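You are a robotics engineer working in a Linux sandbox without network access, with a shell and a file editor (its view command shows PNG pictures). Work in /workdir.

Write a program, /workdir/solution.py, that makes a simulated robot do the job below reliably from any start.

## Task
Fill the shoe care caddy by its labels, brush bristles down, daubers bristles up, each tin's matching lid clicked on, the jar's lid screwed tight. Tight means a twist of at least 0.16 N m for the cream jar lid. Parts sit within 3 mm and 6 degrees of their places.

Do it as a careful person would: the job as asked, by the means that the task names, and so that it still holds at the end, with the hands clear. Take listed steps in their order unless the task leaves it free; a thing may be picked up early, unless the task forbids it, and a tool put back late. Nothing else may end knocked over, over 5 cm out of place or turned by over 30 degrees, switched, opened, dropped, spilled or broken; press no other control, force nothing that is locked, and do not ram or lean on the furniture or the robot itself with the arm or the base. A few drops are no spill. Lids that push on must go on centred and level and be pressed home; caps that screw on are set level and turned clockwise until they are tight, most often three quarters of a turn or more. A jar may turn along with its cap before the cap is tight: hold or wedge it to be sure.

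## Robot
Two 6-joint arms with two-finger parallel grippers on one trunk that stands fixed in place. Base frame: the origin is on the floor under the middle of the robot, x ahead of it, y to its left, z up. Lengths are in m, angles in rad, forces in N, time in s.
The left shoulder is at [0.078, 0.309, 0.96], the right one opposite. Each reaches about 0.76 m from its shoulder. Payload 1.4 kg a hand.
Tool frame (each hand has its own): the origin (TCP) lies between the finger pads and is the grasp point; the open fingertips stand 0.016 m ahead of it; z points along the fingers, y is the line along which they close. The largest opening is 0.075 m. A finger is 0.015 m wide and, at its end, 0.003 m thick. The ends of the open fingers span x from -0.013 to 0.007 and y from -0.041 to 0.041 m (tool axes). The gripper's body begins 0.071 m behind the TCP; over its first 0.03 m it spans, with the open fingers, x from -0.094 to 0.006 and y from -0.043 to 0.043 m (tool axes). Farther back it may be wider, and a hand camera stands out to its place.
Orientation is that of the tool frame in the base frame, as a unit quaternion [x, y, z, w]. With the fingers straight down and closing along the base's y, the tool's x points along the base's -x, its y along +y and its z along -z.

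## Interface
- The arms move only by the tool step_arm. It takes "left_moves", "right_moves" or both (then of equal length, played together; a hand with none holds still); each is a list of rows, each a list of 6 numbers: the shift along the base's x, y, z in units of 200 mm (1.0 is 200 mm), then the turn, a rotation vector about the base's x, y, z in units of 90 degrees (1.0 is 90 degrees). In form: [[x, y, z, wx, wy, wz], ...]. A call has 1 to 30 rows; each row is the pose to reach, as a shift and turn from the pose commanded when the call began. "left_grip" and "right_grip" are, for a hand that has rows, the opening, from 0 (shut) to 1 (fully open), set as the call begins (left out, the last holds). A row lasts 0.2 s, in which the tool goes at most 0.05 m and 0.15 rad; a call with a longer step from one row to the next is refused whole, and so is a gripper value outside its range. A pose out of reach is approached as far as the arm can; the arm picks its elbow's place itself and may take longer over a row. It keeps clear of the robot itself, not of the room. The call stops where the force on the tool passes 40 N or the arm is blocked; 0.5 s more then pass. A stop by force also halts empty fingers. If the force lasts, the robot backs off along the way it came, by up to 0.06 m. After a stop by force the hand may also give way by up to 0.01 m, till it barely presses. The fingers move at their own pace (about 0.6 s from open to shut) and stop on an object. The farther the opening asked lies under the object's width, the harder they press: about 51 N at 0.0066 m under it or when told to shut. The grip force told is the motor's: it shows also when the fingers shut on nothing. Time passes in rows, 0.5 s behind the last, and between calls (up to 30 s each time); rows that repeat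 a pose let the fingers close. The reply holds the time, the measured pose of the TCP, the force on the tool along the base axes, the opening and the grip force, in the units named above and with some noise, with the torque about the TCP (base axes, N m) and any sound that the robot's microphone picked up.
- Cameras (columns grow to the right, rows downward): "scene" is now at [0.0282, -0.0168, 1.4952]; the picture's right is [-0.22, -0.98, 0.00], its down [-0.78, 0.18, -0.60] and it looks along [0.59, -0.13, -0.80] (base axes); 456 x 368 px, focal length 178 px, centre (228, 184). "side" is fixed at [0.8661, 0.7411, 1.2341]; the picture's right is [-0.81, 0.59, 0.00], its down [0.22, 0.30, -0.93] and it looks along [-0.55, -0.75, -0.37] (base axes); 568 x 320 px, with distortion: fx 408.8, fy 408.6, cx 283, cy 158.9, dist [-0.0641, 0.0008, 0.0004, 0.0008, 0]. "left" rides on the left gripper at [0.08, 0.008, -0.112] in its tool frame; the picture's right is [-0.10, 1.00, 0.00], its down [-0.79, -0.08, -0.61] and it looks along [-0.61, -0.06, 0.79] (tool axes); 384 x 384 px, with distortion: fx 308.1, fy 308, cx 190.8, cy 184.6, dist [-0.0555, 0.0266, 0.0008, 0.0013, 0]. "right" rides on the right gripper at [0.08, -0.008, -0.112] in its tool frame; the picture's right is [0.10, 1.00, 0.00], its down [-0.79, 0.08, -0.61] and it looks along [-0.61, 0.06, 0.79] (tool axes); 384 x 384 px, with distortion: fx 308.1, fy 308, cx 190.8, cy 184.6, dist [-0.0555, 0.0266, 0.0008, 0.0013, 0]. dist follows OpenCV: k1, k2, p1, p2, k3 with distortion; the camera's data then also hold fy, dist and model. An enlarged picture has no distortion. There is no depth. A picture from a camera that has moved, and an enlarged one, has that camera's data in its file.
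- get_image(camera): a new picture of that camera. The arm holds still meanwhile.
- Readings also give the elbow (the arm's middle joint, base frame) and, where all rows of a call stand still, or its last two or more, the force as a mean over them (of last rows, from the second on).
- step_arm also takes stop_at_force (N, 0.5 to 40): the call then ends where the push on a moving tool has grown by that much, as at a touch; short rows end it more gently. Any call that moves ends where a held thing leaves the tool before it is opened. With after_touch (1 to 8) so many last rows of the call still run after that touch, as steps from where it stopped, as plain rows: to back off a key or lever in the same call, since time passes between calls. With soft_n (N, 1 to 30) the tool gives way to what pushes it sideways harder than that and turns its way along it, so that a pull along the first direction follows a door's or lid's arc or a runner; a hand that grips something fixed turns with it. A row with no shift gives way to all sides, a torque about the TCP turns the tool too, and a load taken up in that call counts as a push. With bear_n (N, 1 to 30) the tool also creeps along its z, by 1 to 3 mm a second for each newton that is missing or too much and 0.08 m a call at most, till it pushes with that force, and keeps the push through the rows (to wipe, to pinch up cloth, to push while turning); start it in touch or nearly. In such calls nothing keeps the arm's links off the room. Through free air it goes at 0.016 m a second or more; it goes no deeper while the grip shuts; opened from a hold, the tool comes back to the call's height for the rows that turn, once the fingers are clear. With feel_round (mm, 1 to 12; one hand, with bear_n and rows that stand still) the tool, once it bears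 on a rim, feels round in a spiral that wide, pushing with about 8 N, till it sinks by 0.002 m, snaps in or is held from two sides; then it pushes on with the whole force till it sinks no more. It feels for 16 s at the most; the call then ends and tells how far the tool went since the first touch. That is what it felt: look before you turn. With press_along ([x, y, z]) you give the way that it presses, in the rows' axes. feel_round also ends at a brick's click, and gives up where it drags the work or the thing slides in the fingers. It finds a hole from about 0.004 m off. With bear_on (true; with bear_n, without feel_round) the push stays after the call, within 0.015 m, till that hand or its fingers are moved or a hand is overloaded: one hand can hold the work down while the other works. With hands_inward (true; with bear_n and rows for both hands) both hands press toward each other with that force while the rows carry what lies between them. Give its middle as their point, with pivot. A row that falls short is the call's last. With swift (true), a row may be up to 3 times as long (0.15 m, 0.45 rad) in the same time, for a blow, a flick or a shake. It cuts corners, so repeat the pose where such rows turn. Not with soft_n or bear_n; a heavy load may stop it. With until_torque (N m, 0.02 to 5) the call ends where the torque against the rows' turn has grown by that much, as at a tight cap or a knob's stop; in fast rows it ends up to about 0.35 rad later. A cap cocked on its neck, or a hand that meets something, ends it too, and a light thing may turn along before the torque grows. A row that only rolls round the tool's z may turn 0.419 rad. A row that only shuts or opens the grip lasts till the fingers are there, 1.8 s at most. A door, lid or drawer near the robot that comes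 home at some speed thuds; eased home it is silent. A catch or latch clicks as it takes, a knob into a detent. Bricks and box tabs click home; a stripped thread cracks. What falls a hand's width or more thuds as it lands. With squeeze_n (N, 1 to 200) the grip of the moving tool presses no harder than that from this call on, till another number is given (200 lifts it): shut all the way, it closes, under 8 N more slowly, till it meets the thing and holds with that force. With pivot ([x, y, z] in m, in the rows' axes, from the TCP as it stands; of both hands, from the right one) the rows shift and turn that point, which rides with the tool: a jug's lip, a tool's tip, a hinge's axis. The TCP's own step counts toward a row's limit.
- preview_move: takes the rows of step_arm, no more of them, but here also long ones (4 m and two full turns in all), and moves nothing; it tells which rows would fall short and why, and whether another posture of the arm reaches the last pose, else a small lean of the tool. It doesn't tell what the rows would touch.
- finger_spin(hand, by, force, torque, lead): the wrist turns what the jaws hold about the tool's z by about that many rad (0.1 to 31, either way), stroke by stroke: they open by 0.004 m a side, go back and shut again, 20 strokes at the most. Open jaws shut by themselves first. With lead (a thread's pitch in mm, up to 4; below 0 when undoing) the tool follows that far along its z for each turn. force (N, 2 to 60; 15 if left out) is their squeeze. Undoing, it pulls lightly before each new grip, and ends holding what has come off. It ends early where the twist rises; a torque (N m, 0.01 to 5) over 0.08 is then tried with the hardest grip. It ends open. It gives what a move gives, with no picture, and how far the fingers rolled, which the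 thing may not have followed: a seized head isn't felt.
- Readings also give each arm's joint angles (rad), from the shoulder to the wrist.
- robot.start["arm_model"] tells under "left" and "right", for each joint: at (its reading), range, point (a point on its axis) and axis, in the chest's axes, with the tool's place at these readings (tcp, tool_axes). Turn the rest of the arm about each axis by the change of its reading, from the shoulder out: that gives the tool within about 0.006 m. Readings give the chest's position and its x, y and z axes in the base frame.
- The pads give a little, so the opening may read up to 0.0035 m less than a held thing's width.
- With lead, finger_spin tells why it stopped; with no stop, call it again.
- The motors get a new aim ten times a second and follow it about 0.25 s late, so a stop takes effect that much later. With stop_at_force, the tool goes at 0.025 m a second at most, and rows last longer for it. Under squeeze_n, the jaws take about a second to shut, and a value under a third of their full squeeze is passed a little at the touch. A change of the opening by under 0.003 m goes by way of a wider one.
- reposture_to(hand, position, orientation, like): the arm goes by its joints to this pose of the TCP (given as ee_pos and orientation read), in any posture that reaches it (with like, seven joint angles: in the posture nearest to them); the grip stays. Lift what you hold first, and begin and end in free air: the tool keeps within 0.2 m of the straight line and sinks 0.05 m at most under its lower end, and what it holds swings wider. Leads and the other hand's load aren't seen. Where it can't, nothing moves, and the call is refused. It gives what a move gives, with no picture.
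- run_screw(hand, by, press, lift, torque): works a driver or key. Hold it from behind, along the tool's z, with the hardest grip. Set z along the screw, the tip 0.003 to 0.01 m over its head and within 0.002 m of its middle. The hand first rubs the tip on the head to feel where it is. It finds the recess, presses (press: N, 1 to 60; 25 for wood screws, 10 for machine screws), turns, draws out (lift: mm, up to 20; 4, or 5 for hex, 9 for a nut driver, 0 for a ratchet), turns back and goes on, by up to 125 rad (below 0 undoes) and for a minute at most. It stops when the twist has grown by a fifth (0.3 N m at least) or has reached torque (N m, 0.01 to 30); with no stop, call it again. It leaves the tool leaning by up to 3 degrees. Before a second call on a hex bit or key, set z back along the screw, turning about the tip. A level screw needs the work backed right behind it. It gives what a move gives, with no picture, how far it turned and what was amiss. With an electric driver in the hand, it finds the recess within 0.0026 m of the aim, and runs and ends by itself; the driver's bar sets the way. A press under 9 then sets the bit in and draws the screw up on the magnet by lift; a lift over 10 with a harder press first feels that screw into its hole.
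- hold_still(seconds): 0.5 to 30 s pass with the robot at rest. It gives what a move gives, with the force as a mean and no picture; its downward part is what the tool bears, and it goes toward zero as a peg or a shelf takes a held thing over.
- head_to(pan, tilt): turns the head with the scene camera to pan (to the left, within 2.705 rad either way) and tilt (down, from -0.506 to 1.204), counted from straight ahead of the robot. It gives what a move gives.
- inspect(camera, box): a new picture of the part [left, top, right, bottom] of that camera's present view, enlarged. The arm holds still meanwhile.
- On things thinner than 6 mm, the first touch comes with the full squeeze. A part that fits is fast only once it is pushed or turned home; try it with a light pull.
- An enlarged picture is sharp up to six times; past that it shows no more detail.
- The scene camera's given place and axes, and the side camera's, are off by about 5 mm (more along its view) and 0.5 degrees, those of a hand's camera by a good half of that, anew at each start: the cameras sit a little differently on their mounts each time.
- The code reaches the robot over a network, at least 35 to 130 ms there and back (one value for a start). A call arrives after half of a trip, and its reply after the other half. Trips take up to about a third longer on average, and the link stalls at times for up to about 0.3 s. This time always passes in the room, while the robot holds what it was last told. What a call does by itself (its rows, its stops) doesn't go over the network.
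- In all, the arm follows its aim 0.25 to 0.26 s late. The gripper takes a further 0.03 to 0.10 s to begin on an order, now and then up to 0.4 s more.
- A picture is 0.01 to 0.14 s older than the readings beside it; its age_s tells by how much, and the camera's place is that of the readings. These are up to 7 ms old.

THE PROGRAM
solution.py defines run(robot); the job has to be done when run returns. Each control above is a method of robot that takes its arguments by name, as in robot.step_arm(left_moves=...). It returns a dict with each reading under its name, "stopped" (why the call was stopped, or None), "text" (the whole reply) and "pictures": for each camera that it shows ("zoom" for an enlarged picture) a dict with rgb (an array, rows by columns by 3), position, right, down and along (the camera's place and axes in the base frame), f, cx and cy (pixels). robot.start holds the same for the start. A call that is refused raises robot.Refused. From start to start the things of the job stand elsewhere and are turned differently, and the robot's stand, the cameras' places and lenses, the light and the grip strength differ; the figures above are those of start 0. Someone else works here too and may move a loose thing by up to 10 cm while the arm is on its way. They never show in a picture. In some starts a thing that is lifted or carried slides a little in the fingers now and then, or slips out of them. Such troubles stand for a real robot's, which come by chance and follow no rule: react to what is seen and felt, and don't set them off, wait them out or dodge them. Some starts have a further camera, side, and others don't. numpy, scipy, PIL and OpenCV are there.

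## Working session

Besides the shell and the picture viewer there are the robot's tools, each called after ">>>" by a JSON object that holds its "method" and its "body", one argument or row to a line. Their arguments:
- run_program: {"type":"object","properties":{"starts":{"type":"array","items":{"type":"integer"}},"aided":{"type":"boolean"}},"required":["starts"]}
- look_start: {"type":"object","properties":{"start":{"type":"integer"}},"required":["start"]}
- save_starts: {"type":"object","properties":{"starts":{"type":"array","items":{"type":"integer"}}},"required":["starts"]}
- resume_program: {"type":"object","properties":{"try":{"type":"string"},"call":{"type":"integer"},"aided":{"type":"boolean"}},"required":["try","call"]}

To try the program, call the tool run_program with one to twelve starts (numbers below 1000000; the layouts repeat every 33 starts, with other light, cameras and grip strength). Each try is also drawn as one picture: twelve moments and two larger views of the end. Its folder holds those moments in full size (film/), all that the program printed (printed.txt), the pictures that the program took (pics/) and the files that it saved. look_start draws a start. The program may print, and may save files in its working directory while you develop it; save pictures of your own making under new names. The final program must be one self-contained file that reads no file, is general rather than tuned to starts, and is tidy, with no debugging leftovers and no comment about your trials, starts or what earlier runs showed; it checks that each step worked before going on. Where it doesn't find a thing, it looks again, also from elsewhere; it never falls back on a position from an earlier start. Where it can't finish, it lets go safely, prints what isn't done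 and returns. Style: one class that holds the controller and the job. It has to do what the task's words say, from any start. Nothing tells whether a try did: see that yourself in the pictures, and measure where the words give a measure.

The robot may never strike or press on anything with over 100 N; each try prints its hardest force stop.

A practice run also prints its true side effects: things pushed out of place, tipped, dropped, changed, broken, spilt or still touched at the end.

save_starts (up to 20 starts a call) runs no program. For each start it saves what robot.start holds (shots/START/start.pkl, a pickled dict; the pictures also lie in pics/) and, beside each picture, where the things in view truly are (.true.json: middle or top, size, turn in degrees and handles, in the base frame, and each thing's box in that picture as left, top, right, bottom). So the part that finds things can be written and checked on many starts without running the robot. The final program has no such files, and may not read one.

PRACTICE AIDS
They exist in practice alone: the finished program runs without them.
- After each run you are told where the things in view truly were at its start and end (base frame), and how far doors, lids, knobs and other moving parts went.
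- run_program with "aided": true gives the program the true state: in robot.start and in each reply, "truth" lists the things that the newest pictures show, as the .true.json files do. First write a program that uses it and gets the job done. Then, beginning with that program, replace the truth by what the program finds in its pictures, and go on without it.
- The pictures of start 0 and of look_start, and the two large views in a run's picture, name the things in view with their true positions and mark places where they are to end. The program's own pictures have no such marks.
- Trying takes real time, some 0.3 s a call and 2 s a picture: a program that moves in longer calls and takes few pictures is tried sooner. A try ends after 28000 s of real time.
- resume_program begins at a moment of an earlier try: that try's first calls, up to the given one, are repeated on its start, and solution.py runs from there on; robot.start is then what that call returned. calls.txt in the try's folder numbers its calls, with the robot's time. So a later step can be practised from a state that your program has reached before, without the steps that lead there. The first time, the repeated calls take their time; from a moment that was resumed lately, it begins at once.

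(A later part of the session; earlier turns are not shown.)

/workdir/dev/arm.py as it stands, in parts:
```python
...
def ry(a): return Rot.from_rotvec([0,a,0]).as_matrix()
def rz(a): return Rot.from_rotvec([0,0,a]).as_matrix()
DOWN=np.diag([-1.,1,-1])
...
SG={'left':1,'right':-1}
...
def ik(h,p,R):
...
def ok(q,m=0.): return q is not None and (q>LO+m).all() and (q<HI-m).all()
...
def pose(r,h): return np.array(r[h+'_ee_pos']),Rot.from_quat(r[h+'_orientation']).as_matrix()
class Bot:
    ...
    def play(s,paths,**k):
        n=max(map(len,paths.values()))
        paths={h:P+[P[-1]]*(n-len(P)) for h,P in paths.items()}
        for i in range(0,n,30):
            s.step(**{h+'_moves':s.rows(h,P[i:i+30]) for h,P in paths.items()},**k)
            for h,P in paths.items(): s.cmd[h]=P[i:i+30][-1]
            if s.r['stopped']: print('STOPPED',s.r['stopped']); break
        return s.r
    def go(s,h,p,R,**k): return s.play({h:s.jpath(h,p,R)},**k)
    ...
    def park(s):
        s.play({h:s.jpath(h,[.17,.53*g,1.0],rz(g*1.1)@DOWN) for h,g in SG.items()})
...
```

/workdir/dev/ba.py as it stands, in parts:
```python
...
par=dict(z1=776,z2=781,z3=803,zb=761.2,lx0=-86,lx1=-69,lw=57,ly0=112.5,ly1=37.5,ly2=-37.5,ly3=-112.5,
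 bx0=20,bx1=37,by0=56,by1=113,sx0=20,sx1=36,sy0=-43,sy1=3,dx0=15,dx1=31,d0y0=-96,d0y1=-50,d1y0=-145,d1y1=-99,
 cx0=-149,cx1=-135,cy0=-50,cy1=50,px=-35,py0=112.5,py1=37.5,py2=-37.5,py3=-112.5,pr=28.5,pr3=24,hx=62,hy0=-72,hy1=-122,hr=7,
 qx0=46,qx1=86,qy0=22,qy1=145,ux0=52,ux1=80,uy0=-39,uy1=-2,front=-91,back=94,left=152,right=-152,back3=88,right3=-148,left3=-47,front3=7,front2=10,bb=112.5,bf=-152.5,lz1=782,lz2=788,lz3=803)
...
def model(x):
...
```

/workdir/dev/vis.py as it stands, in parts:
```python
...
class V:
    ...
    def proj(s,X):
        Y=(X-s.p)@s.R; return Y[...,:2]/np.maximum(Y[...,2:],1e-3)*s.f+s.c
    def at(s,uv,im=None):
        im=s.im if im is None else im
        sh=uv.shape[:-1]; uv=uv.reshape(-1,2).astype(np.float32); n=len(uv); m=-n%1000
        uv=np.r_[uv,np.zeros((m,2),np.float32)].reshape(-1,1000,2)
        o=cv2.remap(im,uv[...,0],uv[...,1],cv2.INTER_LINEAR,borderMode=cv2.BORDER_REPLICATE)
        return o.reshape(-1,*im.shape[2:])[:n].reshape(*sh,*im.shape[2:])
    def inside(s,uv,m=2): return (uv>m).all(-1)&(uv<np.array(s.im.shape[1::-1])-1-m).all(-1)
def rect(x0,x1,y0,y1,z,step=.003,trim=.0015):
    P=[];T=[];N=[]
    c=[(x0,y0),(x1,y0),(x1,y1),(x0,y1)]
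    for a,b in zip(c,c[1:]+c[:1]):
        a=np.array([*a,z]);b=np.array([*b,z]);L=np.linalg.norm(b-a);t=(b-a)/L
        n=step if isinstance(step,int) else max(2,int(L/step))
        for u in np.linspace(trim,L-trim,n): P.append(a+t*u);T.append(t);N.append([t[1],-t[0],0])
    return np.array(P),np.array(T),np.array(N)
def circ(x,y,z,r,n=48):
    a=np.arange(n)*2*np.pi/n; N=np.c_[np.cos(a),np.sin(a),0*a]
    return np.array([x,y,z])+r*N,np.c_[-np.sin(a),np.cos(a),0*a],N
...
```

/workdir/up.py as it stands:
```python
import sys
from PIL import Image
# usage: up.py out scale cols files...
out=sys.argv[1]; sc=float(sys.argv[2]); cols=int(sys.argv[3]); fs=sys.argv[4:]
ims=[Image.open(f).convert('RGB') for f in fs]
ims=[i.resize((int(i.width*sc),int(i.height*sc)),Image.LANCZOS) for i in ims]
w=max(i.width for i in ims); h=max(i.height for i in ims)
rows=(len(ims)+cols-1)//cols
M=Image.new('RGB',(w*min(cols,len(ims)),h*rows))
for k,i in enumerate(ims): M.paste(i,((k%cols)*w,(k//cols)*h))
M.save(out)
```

```bash
cd /workdir; d=$(ls -d runs/*_start4 | tail -1); echo $d; python3 up.py v.png 0.8 6 $(ls $d/pics/*zoom.png | tail -n 18); python3 up.py v2.png 0.85 4 $(ls $d/pics/*zoom.png | head -n 8)
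```

```text
runs/008_start4
```

View /workdir/v.png

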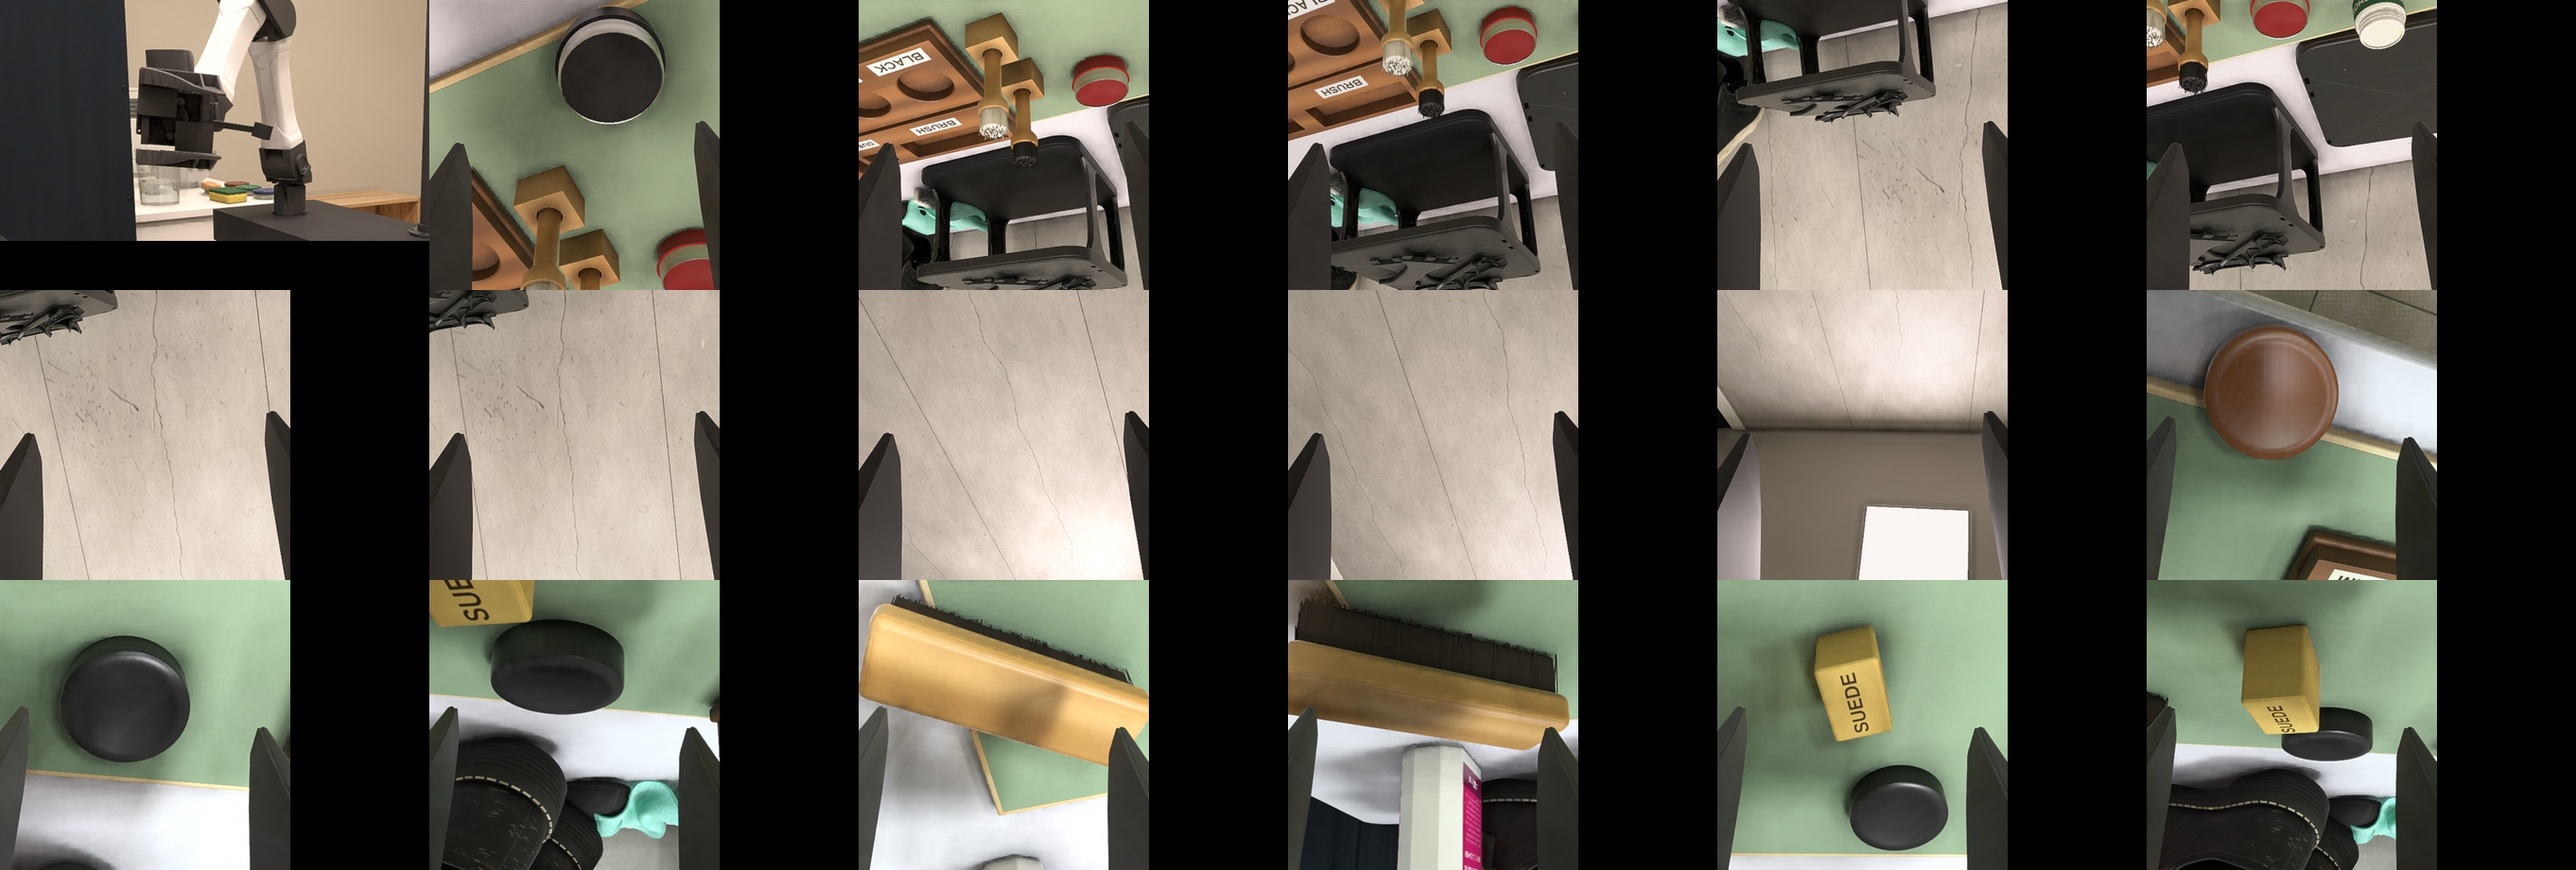

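View /workdir/v2.png

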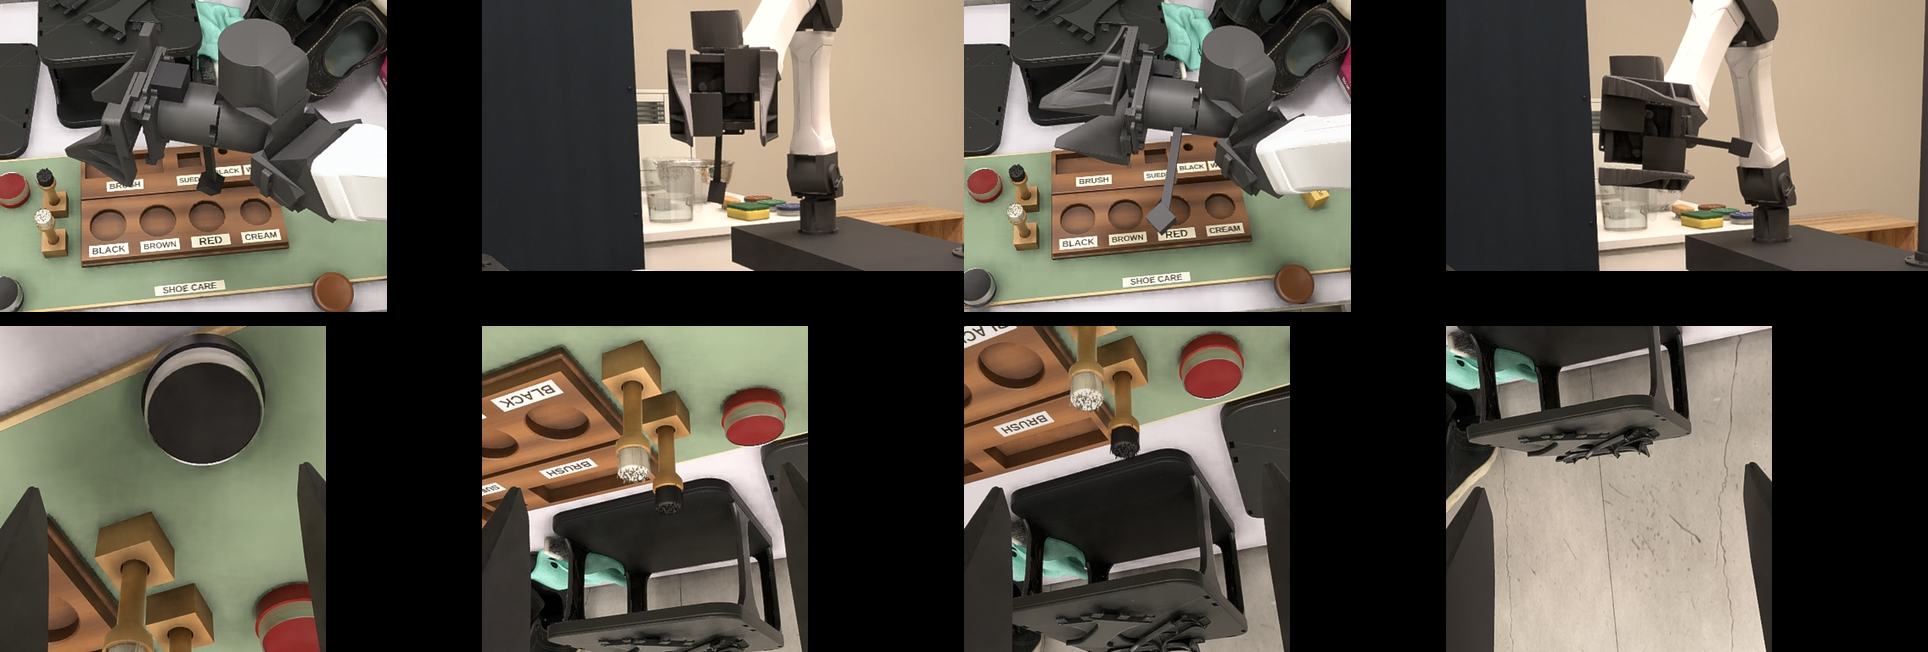

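```bash
cd /workdir; python3 - <<'E'
import pickle,numpy as np
L=pickle.load(open('runs/008_start4/objs.pkl','rb'))
for e in L[4:11]:
    r=e['r']; print(e['tag'],r['clock'],r['left_ee_pos'],r['left_joint angles'],[k for k in r if 'reach' in k])
E
sed -n 14,34p runs/008_start4/calls.txt | tr '\n' ';'; python3 up.py v.png 2 2 $(ls runs/008_start4/pics/*zoom.png | sed -n '1p;3p')
```

```text
black wax tin 34.1 [0.2821, 0.2141, 0.8802] [0.36, 0.108, 0.0, 2.117, 0.906, 1.562, 0.012] []
black wax tin 38.9 [0.2138, 0.2342, 0.9683] [0.412, -0.707, 0.0, 2.353, 1.025, 1.592, 0.045] []
red wax tin 44.8 [0.252, 0.2302, 1.0198] [0.36, -0.456, 0.0, 2.023, 1.164, 1.59, 0.023] []
red wax tin 50.5 [0.1969, 0.2419, 1.0288] [0.784, -1.114, 0.0, 2.344, 1.07, 1.977, 0.253] []
shoe cream jar 57.1 [0.2828, 0.2866, 1.0153] [0.052, -0.454, 0.0, 2.059, 1.058, 1.527, -0.124] []
shoe cream jar 62.8 [0.2357, 0.2868, 1.0382] [0.161, -1.19, 0.0, 2.435, 0.836, 1.637, -0.086] []
cream jar lid 67.7 [0.1663, 0.3058, 1.1374] [0.693, -0.951, 0.0, 1.78, 1.506, 2.105, 0.326] []
14 19.5 s inspect;15 20.6 s hold_still;16 26.6 s step_arm;17 27.6 s step_arm;18 30.8 s step_arm;19 33.0 s step_arm;20 33.0 s inspect;21 34.1 s hold_still;22 35.2 s step_arm;23 37.0 s step_arm;24 37.8 s step_arm;25 37.9 s inspect;26 38.9 s hold_still;27 40.3 s step_arm;28 41.3 s step_arm;29 43.6 s step_arm;30 43.7 s inspect;31 44.8 s hold_still;32 46.0 s step_arm;33 48.0 s step_arm;34 49.4 s step_arm;
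```

View /workdir/v.png

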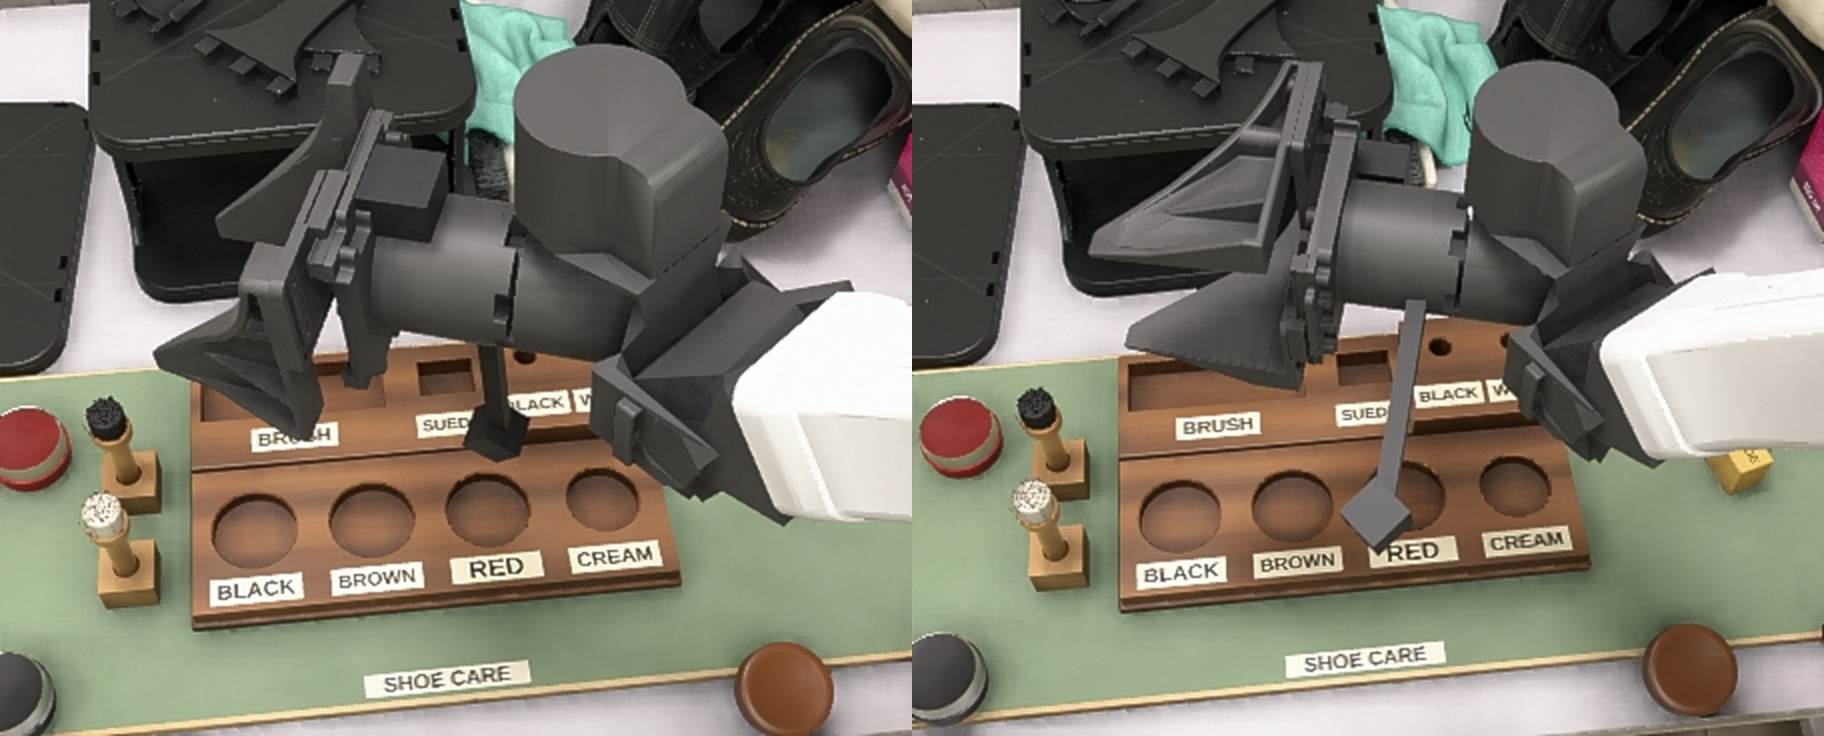

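```bash
cd /workdir
cat > dev/g1.py <<'E'
import sys; sys.path.insert(0,'/workdir/dev')
from ba import *
from arm import pose
from PIL import Image
np.set_printoptions(precision=1,suppress=True,linewidth=170)
E=pickle.load(open('/workdir/runs/006_start3/views.pkl','rb'))
def mount(h):
    g=1 if h=='left' else -1
    R=np.array([[-.0975*g,.9952,0],[0,0,0],[-.609,-.0597*g,.791]]); R[1]=np.cross(R[2],R[0])
    return np.array([.0802,.008*g,-.1116]),R.T
ims=[]
for h in('left','right'):
    A=np.array([e['pic']['rgb'] for e in E if e['h']==h]); im=np.percentile(A,70,axis=0).astype(np.uint8)
    e=[e for e in E if e['h']==h][0]; v=V(e['pic']); v.p,v.R=mount(h); v.rgb=(255*(im/255.)**.55).astype(np.uint8)
    sc=2.4; im=cv2.resize(v.rgb,None,fx=sc,fy=sc,interpolation=cv2.INTER_CUBIC)
    for y in(-.0375,.0375):
        for x in np.arange(-.08,.021,.01):
            for z in np.arange(-.07,.021,.01):
                u=(v.proj(np.array([x,y,z]))+.5)*sc
                cv2.circle(im,(int(u[0]),int(u[1])),3 if abs(x)<1e-6 or abs(z)<1e-6 else 2,(255,0,0) if abs(x)<1e-6 else (0,0,255) if abs(z)<1e-6 else(255,255,0),-1)
    ims.append(im[250:])
Image.fromarray(np.hstack(ims)).save('/workdir/v.png')
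E
python3 dev/g1.py; python3 - <<'E'
import pickle,numpy as np,sys
sys.path.insert(0,'/workdir/dev')
from vis import *
from PIL import Image
o=pickle.load(open('/workdir/runs/005_start3/survey.pkl','rb')); v=V(o['full'])
im=cv2.resize(v.rgb,None,fx=3,fy=3,interpolation=cv2.INTER_CUBIC)
def line(a,b,c):
    u=(v.proj(np.array([a,b],float))+.5)*3; cv2.line(im,tuple(u[0].astype(int)),tuple(u[1].astype(int)),c,1)
for x in(.1,.15): line([x,-.45,.893],[x,.45,.893],(255,255,0))
for y in(-.4,.4): line([0,y,.893],[.15,y,.893],(255,255,0))
for x in(.2,.25): line([x,-.7,.75],[x,.5,.75],(255,0,0))
for x in(.55,.6): line([x,-.25,.92],[x,.1,.92],(0,255,0))
for y in(-.2,.05): line([.55,y,.92],[.75,y,.92],(0,255,0))
Image.fromarray(im[200:1000]).save('/workdir/v2.png')
E
```

```text
(no output)
```

View /workdir/v.png

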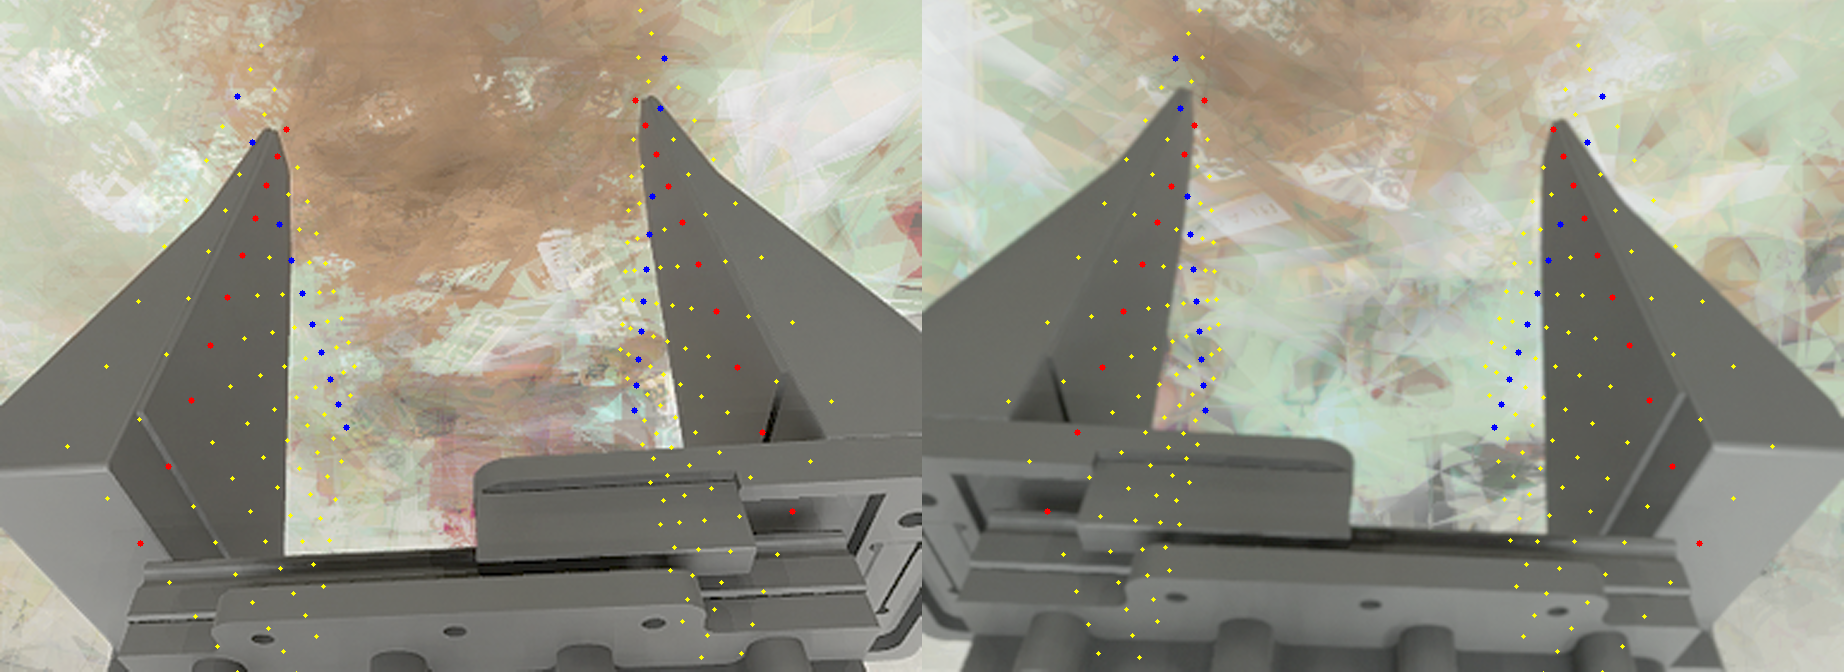

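View /workdir/v2.png

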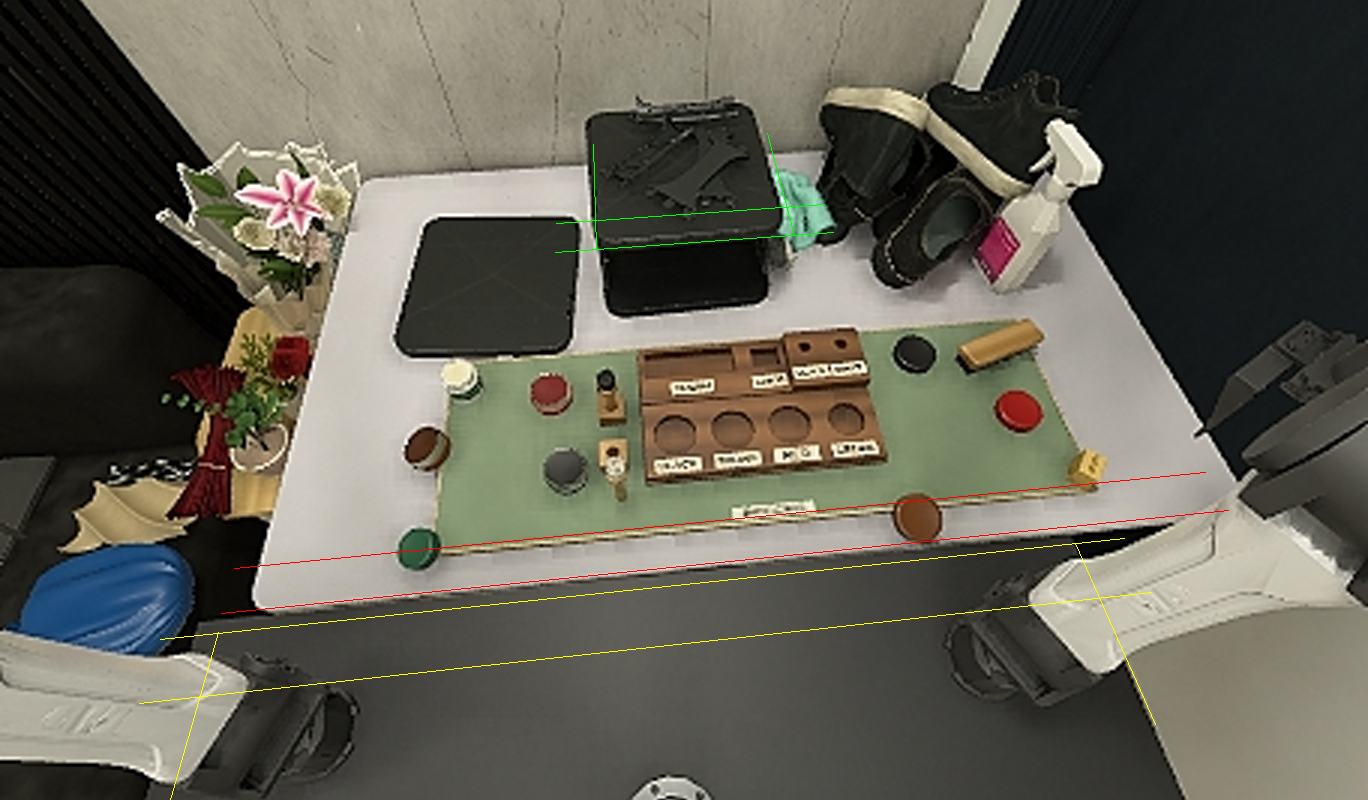

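```bash
cd /workdir
python3 - <<'E'
s=open('/workdir/dev/arm.py').read()
s=s.replace("""            if s.r['stopped']: print""","""            for h in paths:
                if any(k.startswith(h) and 'reach' in k for k in s.r): print('SHORT',[v for k,v in s.r.items() if 'reach' in k]); s.cmd[h]=pose(s.r,h)
            if s.r['stopped']: print""")
open('/workdir/dev/arm.py','w').write(s)
E
cat > solution.py <<'E'
import sys,os,time; sys.path.insert(0,'/workdir/dev')
from arm import *
def run(robot):
    b=Bot(robot); b.park(); out=[]
    T={t['name']:t for t in robot.start['truth']}
    def shot(h,cam,box,tag):
        r=robot.inspect(camera=cam,box=[int(a) for a in box])
        out.append(dict(h=h,tag=tag,cam=cam,r={k:v for k,v in b.r.items() if k not in('pictures',)},pic=r['pictures']['zoom']))
    h='left'
    for n,daz in (('brown wax tin',-.3),('shoe cream jar',0),('cream jar lid',0),('black dauber',-.3)):
            c=np.array(T[n]['centre'])
            for tilt in (.1,.6):
                az=np.arctan2(c[1]-.3*SG[h],c[0]-.06)+daz
                R=rz(az)@ry(-tilt)@DOWN
                p=c+R@[0.0,0,-.05]+[0,0,.02]
                if 'dauber' in n: p=c+R@[0.0,0,-.05]+[0,0,.045]
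                if not ok(ik(h,p,R),.02): print('no',n); continue
                b.go(h,b.cmd[h][0]*[1,1,0]+[-.02,0,.92],b.cmd[h][1]); b.go(h,p*[1,1,0]+[-.02,0,.92],R); b.line(h,p,hold=5)
                P=robot.get_image(camera=h)['pictures'][h]; u,v=proj(P,c); w=75 if 'dauber' not in n else 110
                u=np.clip(u,w,384-w); v=np.clip(v,w,384-w)
                shot(h,h,[u-w,v-w,u+w,v+w],n)
    pickle.dump(out,open('objs.pkl','wb'))
E
```

```text
(no output)
```

>>> {"method": "run_program", "body": {
  "starts": [26],
  "aided": true
}}

```text
start 26: the program ran to its end; ended at 41 s after 36 calls; force stops 0; side effects: none; picture: runs/009_start26/film.png
truly, at the start (base frame, m): black wax tin middle [0.447, 0.11, 0.775], turned -155.0 degrees; brown wax tin middle [0.509, 0.295, 0.764], turned 77.0 degrees; red wax tin middle [0.535, 0.124, 0.775], turned -55.0 degrees; shoe cream jar middle [0.528, 0.216, 0.787], turned -100.0 degrees; horsehair brush middle [0.53, -0.465, 0.779], turned 0.0 degrees; suede block middle [0.341, -0.257, 0.778], turned -95.0 degrees; black dauber middle [0.495, 0.04, 0.811], turned -90.0 degrees; white dauber middle [0.43, 0.04, 0.811], turned -90.0 degrees; black wax lid middle [0.545, -0.385, 0.769], turned -90.0 degrees; brown wax lid middle [0.388, -0.37, 0.769], turned 20.0 degrees; red wax lid middle [0.421, -0.547, 0.769], turned -61.0 degrees; cream jar lid middle [0.391, 0.238, 0.769], turned 92.0 degrees; shoe care work board middle [0.465, -0.15, 0.768], turned -90.0 degrees; shoe care caddy middle [0.485, -0.15, 0.782], turned -90.0 degrees; lower side post middle [0.734, 0.042, 0.832], turned -88.0 degrees
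truly, at the end (base frame, m): black wax tin middle [0.447, 0.11, 0.775], turned -155.0 degrees; brown wax tin middle [0.509, 0.295, 0.764], turned 77.0 degrees; red wax tin middle [0.535, 0.124, 0.775], turned -55.0 degrees; shoe cream jar middle [0.528, 0.216, 0.787], turned -100.0 degrees; horsehair brush middle [0.53, -0.465, 0.779], turned 0.0 degrees; suede block middle [0.341, -0.257, 0.778], turned -95.0 degrees; black dauber middle [0.495, 0.04, 0.811], turned -90.0 degrees; white dauber middle [0.43, 0.04, 0.811], turned -90.0 degrees; black wax lid middle [0.545, -0.385, 0.769], turned -90.0 degrees; brown wax lid middle [0.388, -0.37, 0.769], turned 20.0 degrees; red wax lid middle [0.421, -0.547, 0.769], turned -61.0 degrees; cream jar lid middle [0.391, 0.238, 0.769], turned 92.0 degrees; shoe care work board middle [0.465, -0.15, 0.768], turned -90.0 degrees; shoe care caddy middle [0.485, -0.15, 0.782], turned -90.0 degrees; lower side post middle [0.734, 0.042, 0.832], turned -88.0 degrees; spare rack shelf middle [0.74, 0.212, 0.758], turned -94.0 degrees
no black dauber
```

```bash
cd /workdir; d=$(ls -d runs/*_start26 | tail -1); echo $d; python3 up.py v.png 1.2 4 $(ls $d/pics/*zoom.png)
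```

```text
runs/009_start26
```

View /workdir/v.png

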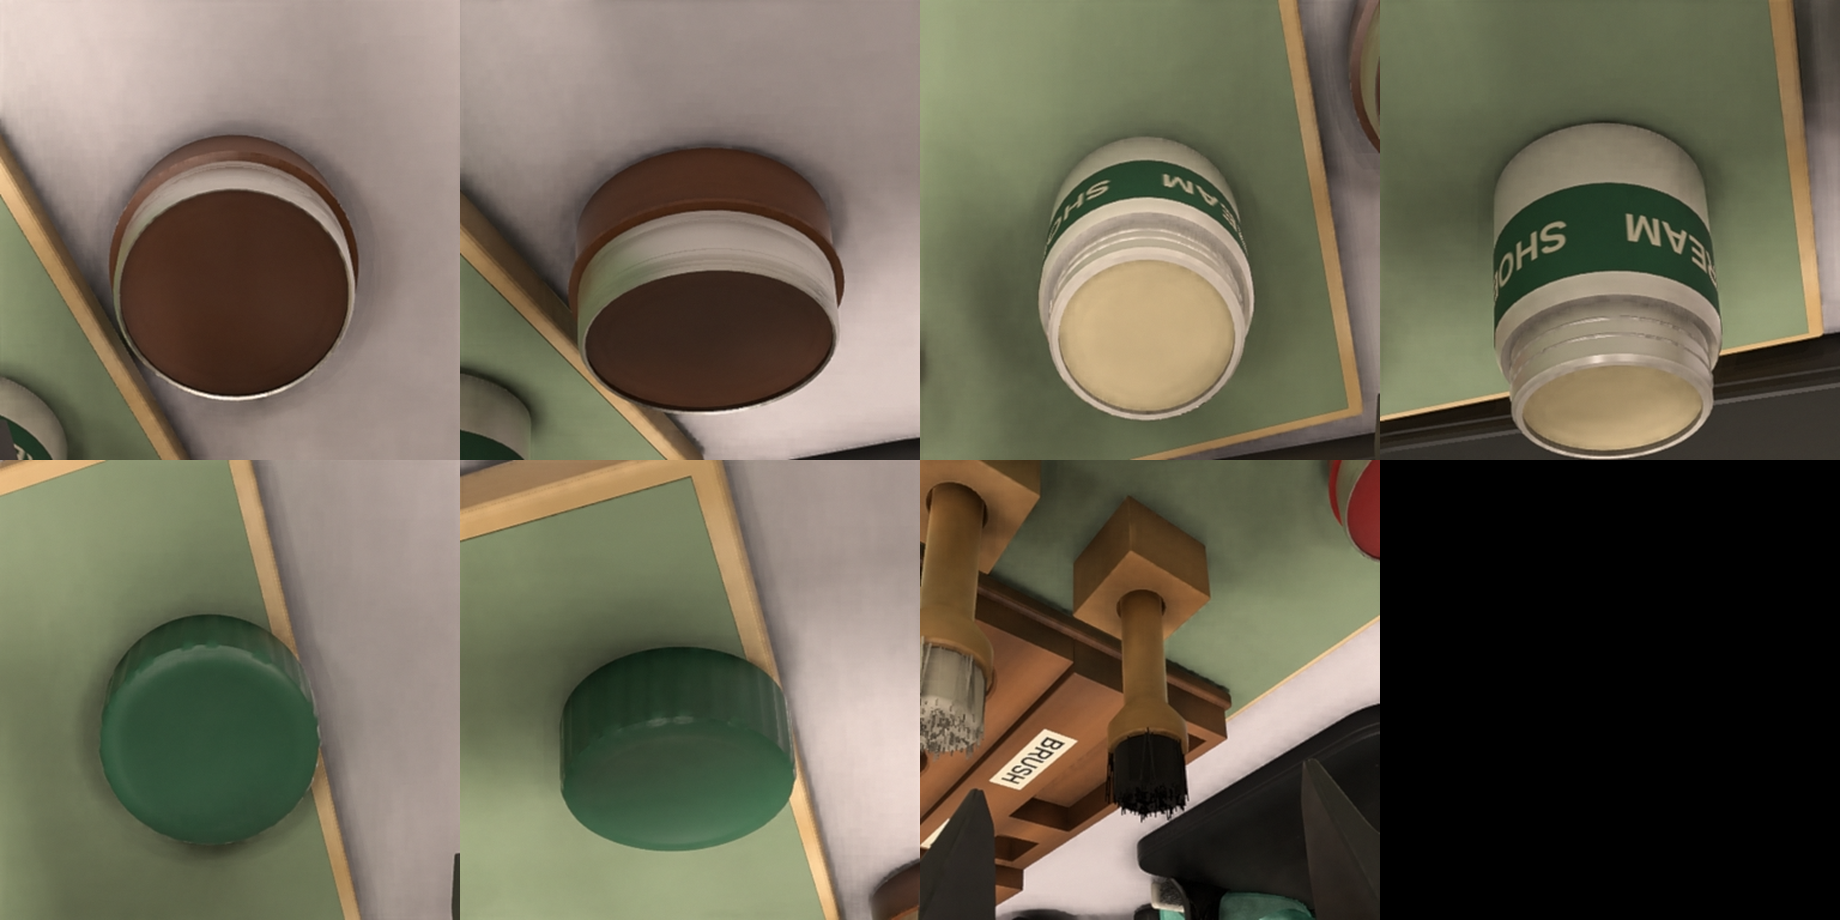

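```bash
cd /workdir
cat > dev/col.py <<'E'
import sys,glob; sys.path.insert(0,'/workdir/dev')
from ba import *
np.set_printoptions(precision=2,suppress=True,linewidth=190)
D=pickle.load(open('/workdir/dev/ba.pkl','rb')); views=D['views']
S=[v for v in views if v.e is None]
def hsv(c): 
    h=cv2.cvtColor(np.float32(c).reshape(-1,1,3)/255,cv2.COLOR_RGB2HSV)[:,0]; h[:,0]=(h[:,0]+60)%360-60; return h
acc={}
for f in sorted(glob.glob('/workdir/runs/005*/survey.pkl')):
    o=pickle.load(open(f,'rb')); v0=[v for v in S if (v.rgb==o['z'][1]['rgb']).all()][0]
    c=np.array(o['z'][1]['position'])-v0.p0
    P,T,N=rect(-.0868,-.0696,.009,.065,.7835); lab=np.median(v0.at(v0.proj(P-.0018*N)),0)
    gr=np.median(v0.at(v0.proj(rect(-.12,-.11,-.1,.1,.761)[0])),0); tb=np.median(v0.at(v0.proj(rect(-.175,-.17,-.1,.1,.75)[0])),0)
    print(lab.round(),gr.round(),tb.round(),(gr/gr[1]),(tb/tb[1]),(gr/tb))
    gain=np.array([125,160,120])/gr
    acc.setdefault('label',[]).append(hsv(lab*gain)); acc.setdefault('table',[]).append(hsv(tb*gain)); acc.setdefault('wood',[]).append(hsv(v0.at(v0.proj(rect(-.06,-.002,-.14,.14,.782)[0]))*gain))
    for t in o['truth']:
        if 'tilt' not in t or t['tilt']>30: continue
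        for k in range(3):
            v=V(o['z'][k]); v.p=v0.p; v.R=v0.R
            X=np.array(t['centre'])-c+[0,0,t['size'][2]/2-.003]; P=circ(*X,min(t['size'][:2])*.28,16)[0]; uv=v.proj(P)
            if v.inside(uv).all(): acc.setdefault(t['name'],[]).append(hsv(v.at(uv)*gain))
for k,a in acc.items():
    a=np.concatenate(a); print('%-18s'%k,'H',np.percentile(a[:,0],[5,50,95]).round(),'S',np.percentile(a[:,1],[5,50,95]),'V',np.percentile(a[:,2],[5,50,95]))
for v in views[:38:3]:
    P,T,N,k=model(np.array([par[k] for k in K])); uv=v.proj((P-.0018*N)[k==1]); cc=v.at(uv[v.inside(uv)]); h=hsv(v.im.reshape(-1,3)); g=v.im.reshape(-1,3)[(h[:,0]>80)&(h[:,0]<150)&(h[:,2]>.3)&(h[:,1]>.12)]
    print(v.e['h'],np.median(cc,0).round(),np.median(g,0).round(),v.im[:190].mean().round(),v.im.mean().round(),v.im[300,20].round())
E
python3 dev/col.py
```

```text
[255. 254. 230.] [141. 158. 126.] [232. 226. 227.] [0.9 1.  0.8] [1.03 1.   1.  ] [0.61 0.7  0.56]
[249. 255. 241.] [135. 162. 132.] [217. 226. 234.] [0.83 1.   0.82] [0.96 1.   1.03] [0.62 0.72 0.57]
[247. 238. 195.] [132. 146. 106.] [215. 205. 191.] [0.9  1.   0.72] [1.05 1.   0.93] [0.61 0.71 0.55]
[244. 227. 192.] [130. 141. 108.] [194. 182. 178.] [0.92 1.   0.76] [1.07 1.   0.98] [0.67 0.77 0.6 ]
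[232. 234. 203.] [119. 143. 112.] [191. 195. 196.] [0.83 1.   0.78] [0.98 1.   1.  ] [0.62 0.73 0.57]
[236. 222. 181.] [127. 138.  99.] [197. 183. 171.] [0.92 1.   0.72] [1.07 1.   0.93] [0.65 0.75 0.58]
[248. 248. 234.] [142. 166. 136.] [225. 229. 233.] [0.85 1.   0.82] [0.98 1.   1.02] [0.63 0.73 0.58]
[232. 223. 189.] [123. 139. 105.] [183. 178. 171.] [0.88 1.   0.75] [1.03 1.   0.96] [0.67 0.78 0.61]
[253. 251. 236.] [150. 167. 135.] [235. 229. 231.] [0.9  1.   0.81] [1.03 1.   1.01] [0.64 0.73 0.59]
[255. 255. 243.] [156. 176. 138.] [234. 231. 229.] [0.89 1.   0.79] [1.01 1.   0.99] [0.66 0.76 0.6 ]
[223. 219. 193.] [119. 137. 109.] [194. 192. 194.] [0.87 1.   0.8 ] [1.01 1.   1.01] [0.61 0.71 0.56]
[250. 247. 223.] [136. 157. 125.] [217. 215. 218.] [0.87 1.   0.8 ] [1.01 1.   1.02] [0.63 0.73 0.58]
label              H [ 87.  97. 125.] S [0.12 0.15 0.17] V [0.92 1.01 1.02]
table              H [142. 149. 162.] S [0.08 0.09 0.11] V [0.81 0.86 0.89]
wood               H [33. 35. 39.] S [0.32 0.45 0.49] V [0.38 0.53 0.59]
black wax tin      H [110. 125. 137.] S [0.08 0.1  0.16] V [0.19 0.25 0.42]
brown wax tin      H [28. 29. 71.] S [0.26 0.48 0.64] V [0.26 0.31 0.36]
red wax tin        H [  4.   5. 109.] S [0.2  0.61 0.66] V [0.35 0.43 0.46]
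shoe cream jar     H [ 72.  80. 108.] S [0.13 0.23 0.25] V [0.65 0.91 0.97]
horsehair brush    H [41. 44. 47.] S [0.48 0.53 0.6 ] V [0.56 0.64 0.72]
suede block        H [ 48.  55. 150.] S [0.09 0.49 0.65] V [0.48 0.8  0.88]
black dauber       H [ 91. 119. 139.] S [0.08 0.1  0.25] V [0.1  0.19 0.57]
white dauber       H [ 73.  91. 108.] S [0.12 0.16 0.24] V [0.36 0.76 0.91]
black wax lid      H [100. 129. 150.] S [0.05 0.09 0.12] V [0.13 0.15 0.19]
brown wax lid      H [29. 31. 42.] S [0.31 0.64 0.7 ] V [0.36 0.43 0.53]
red wax lid        H [3. 4. 5.] S [0.72 0.81 0.85] V [0.48 0.55 0.59]
cream jar lid      H [138. 142. 145.] S [0.28 0.45 0.53] V [0.34 0.43 0.55]
right [225. 224. 193.] [132. 155. 122.] 115.0 91.0 [87. 90. 87.]
right [249. 249. 238.] [157. 184. 148.] 127.0 96.0 [50. 52. 48.]
right [221. 220. 189.] [136. 159. 126.] 107.0 88.0 [88. 91. 86.]
right [188. 184. 154.] [132. 155. 121.] 109.0 83.0 [66. 69. 65.]
right [237. 235. 203.] [149. 175. 140.] 128.0 102.0 [92. 95. 90.]
right [183. 178. 151.] [137. 161. 127.] 108.0 85.0 [65. 67. 63.]
left [255. 254. 246.] [139. 158. 124.] 106.0 87.0 [113. 114. 110.]
left [237. 230. 197.] [139. 159. 125.] 114.0 87.0 [83. 83. 80.]
left [251. 245. 211.] [131. 151. 118.] 108.0 88.0 [95. 95. 91.]
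left [248. 243. 217.] [143. 164. 131.] 102.0 82.0 [95. 94. 90.]
left [238. 230. 203.] [131. 149. 118.] 90.0 80.0 [84. 84. 80.]
left [229. 221. 188.] [142. 163. 130.] 102.0 83.0 [103. 104.  99.]
left [252. 247. 233.] [149. 171. 136.] 105.0 86.0 [100. 100.  96.]
```

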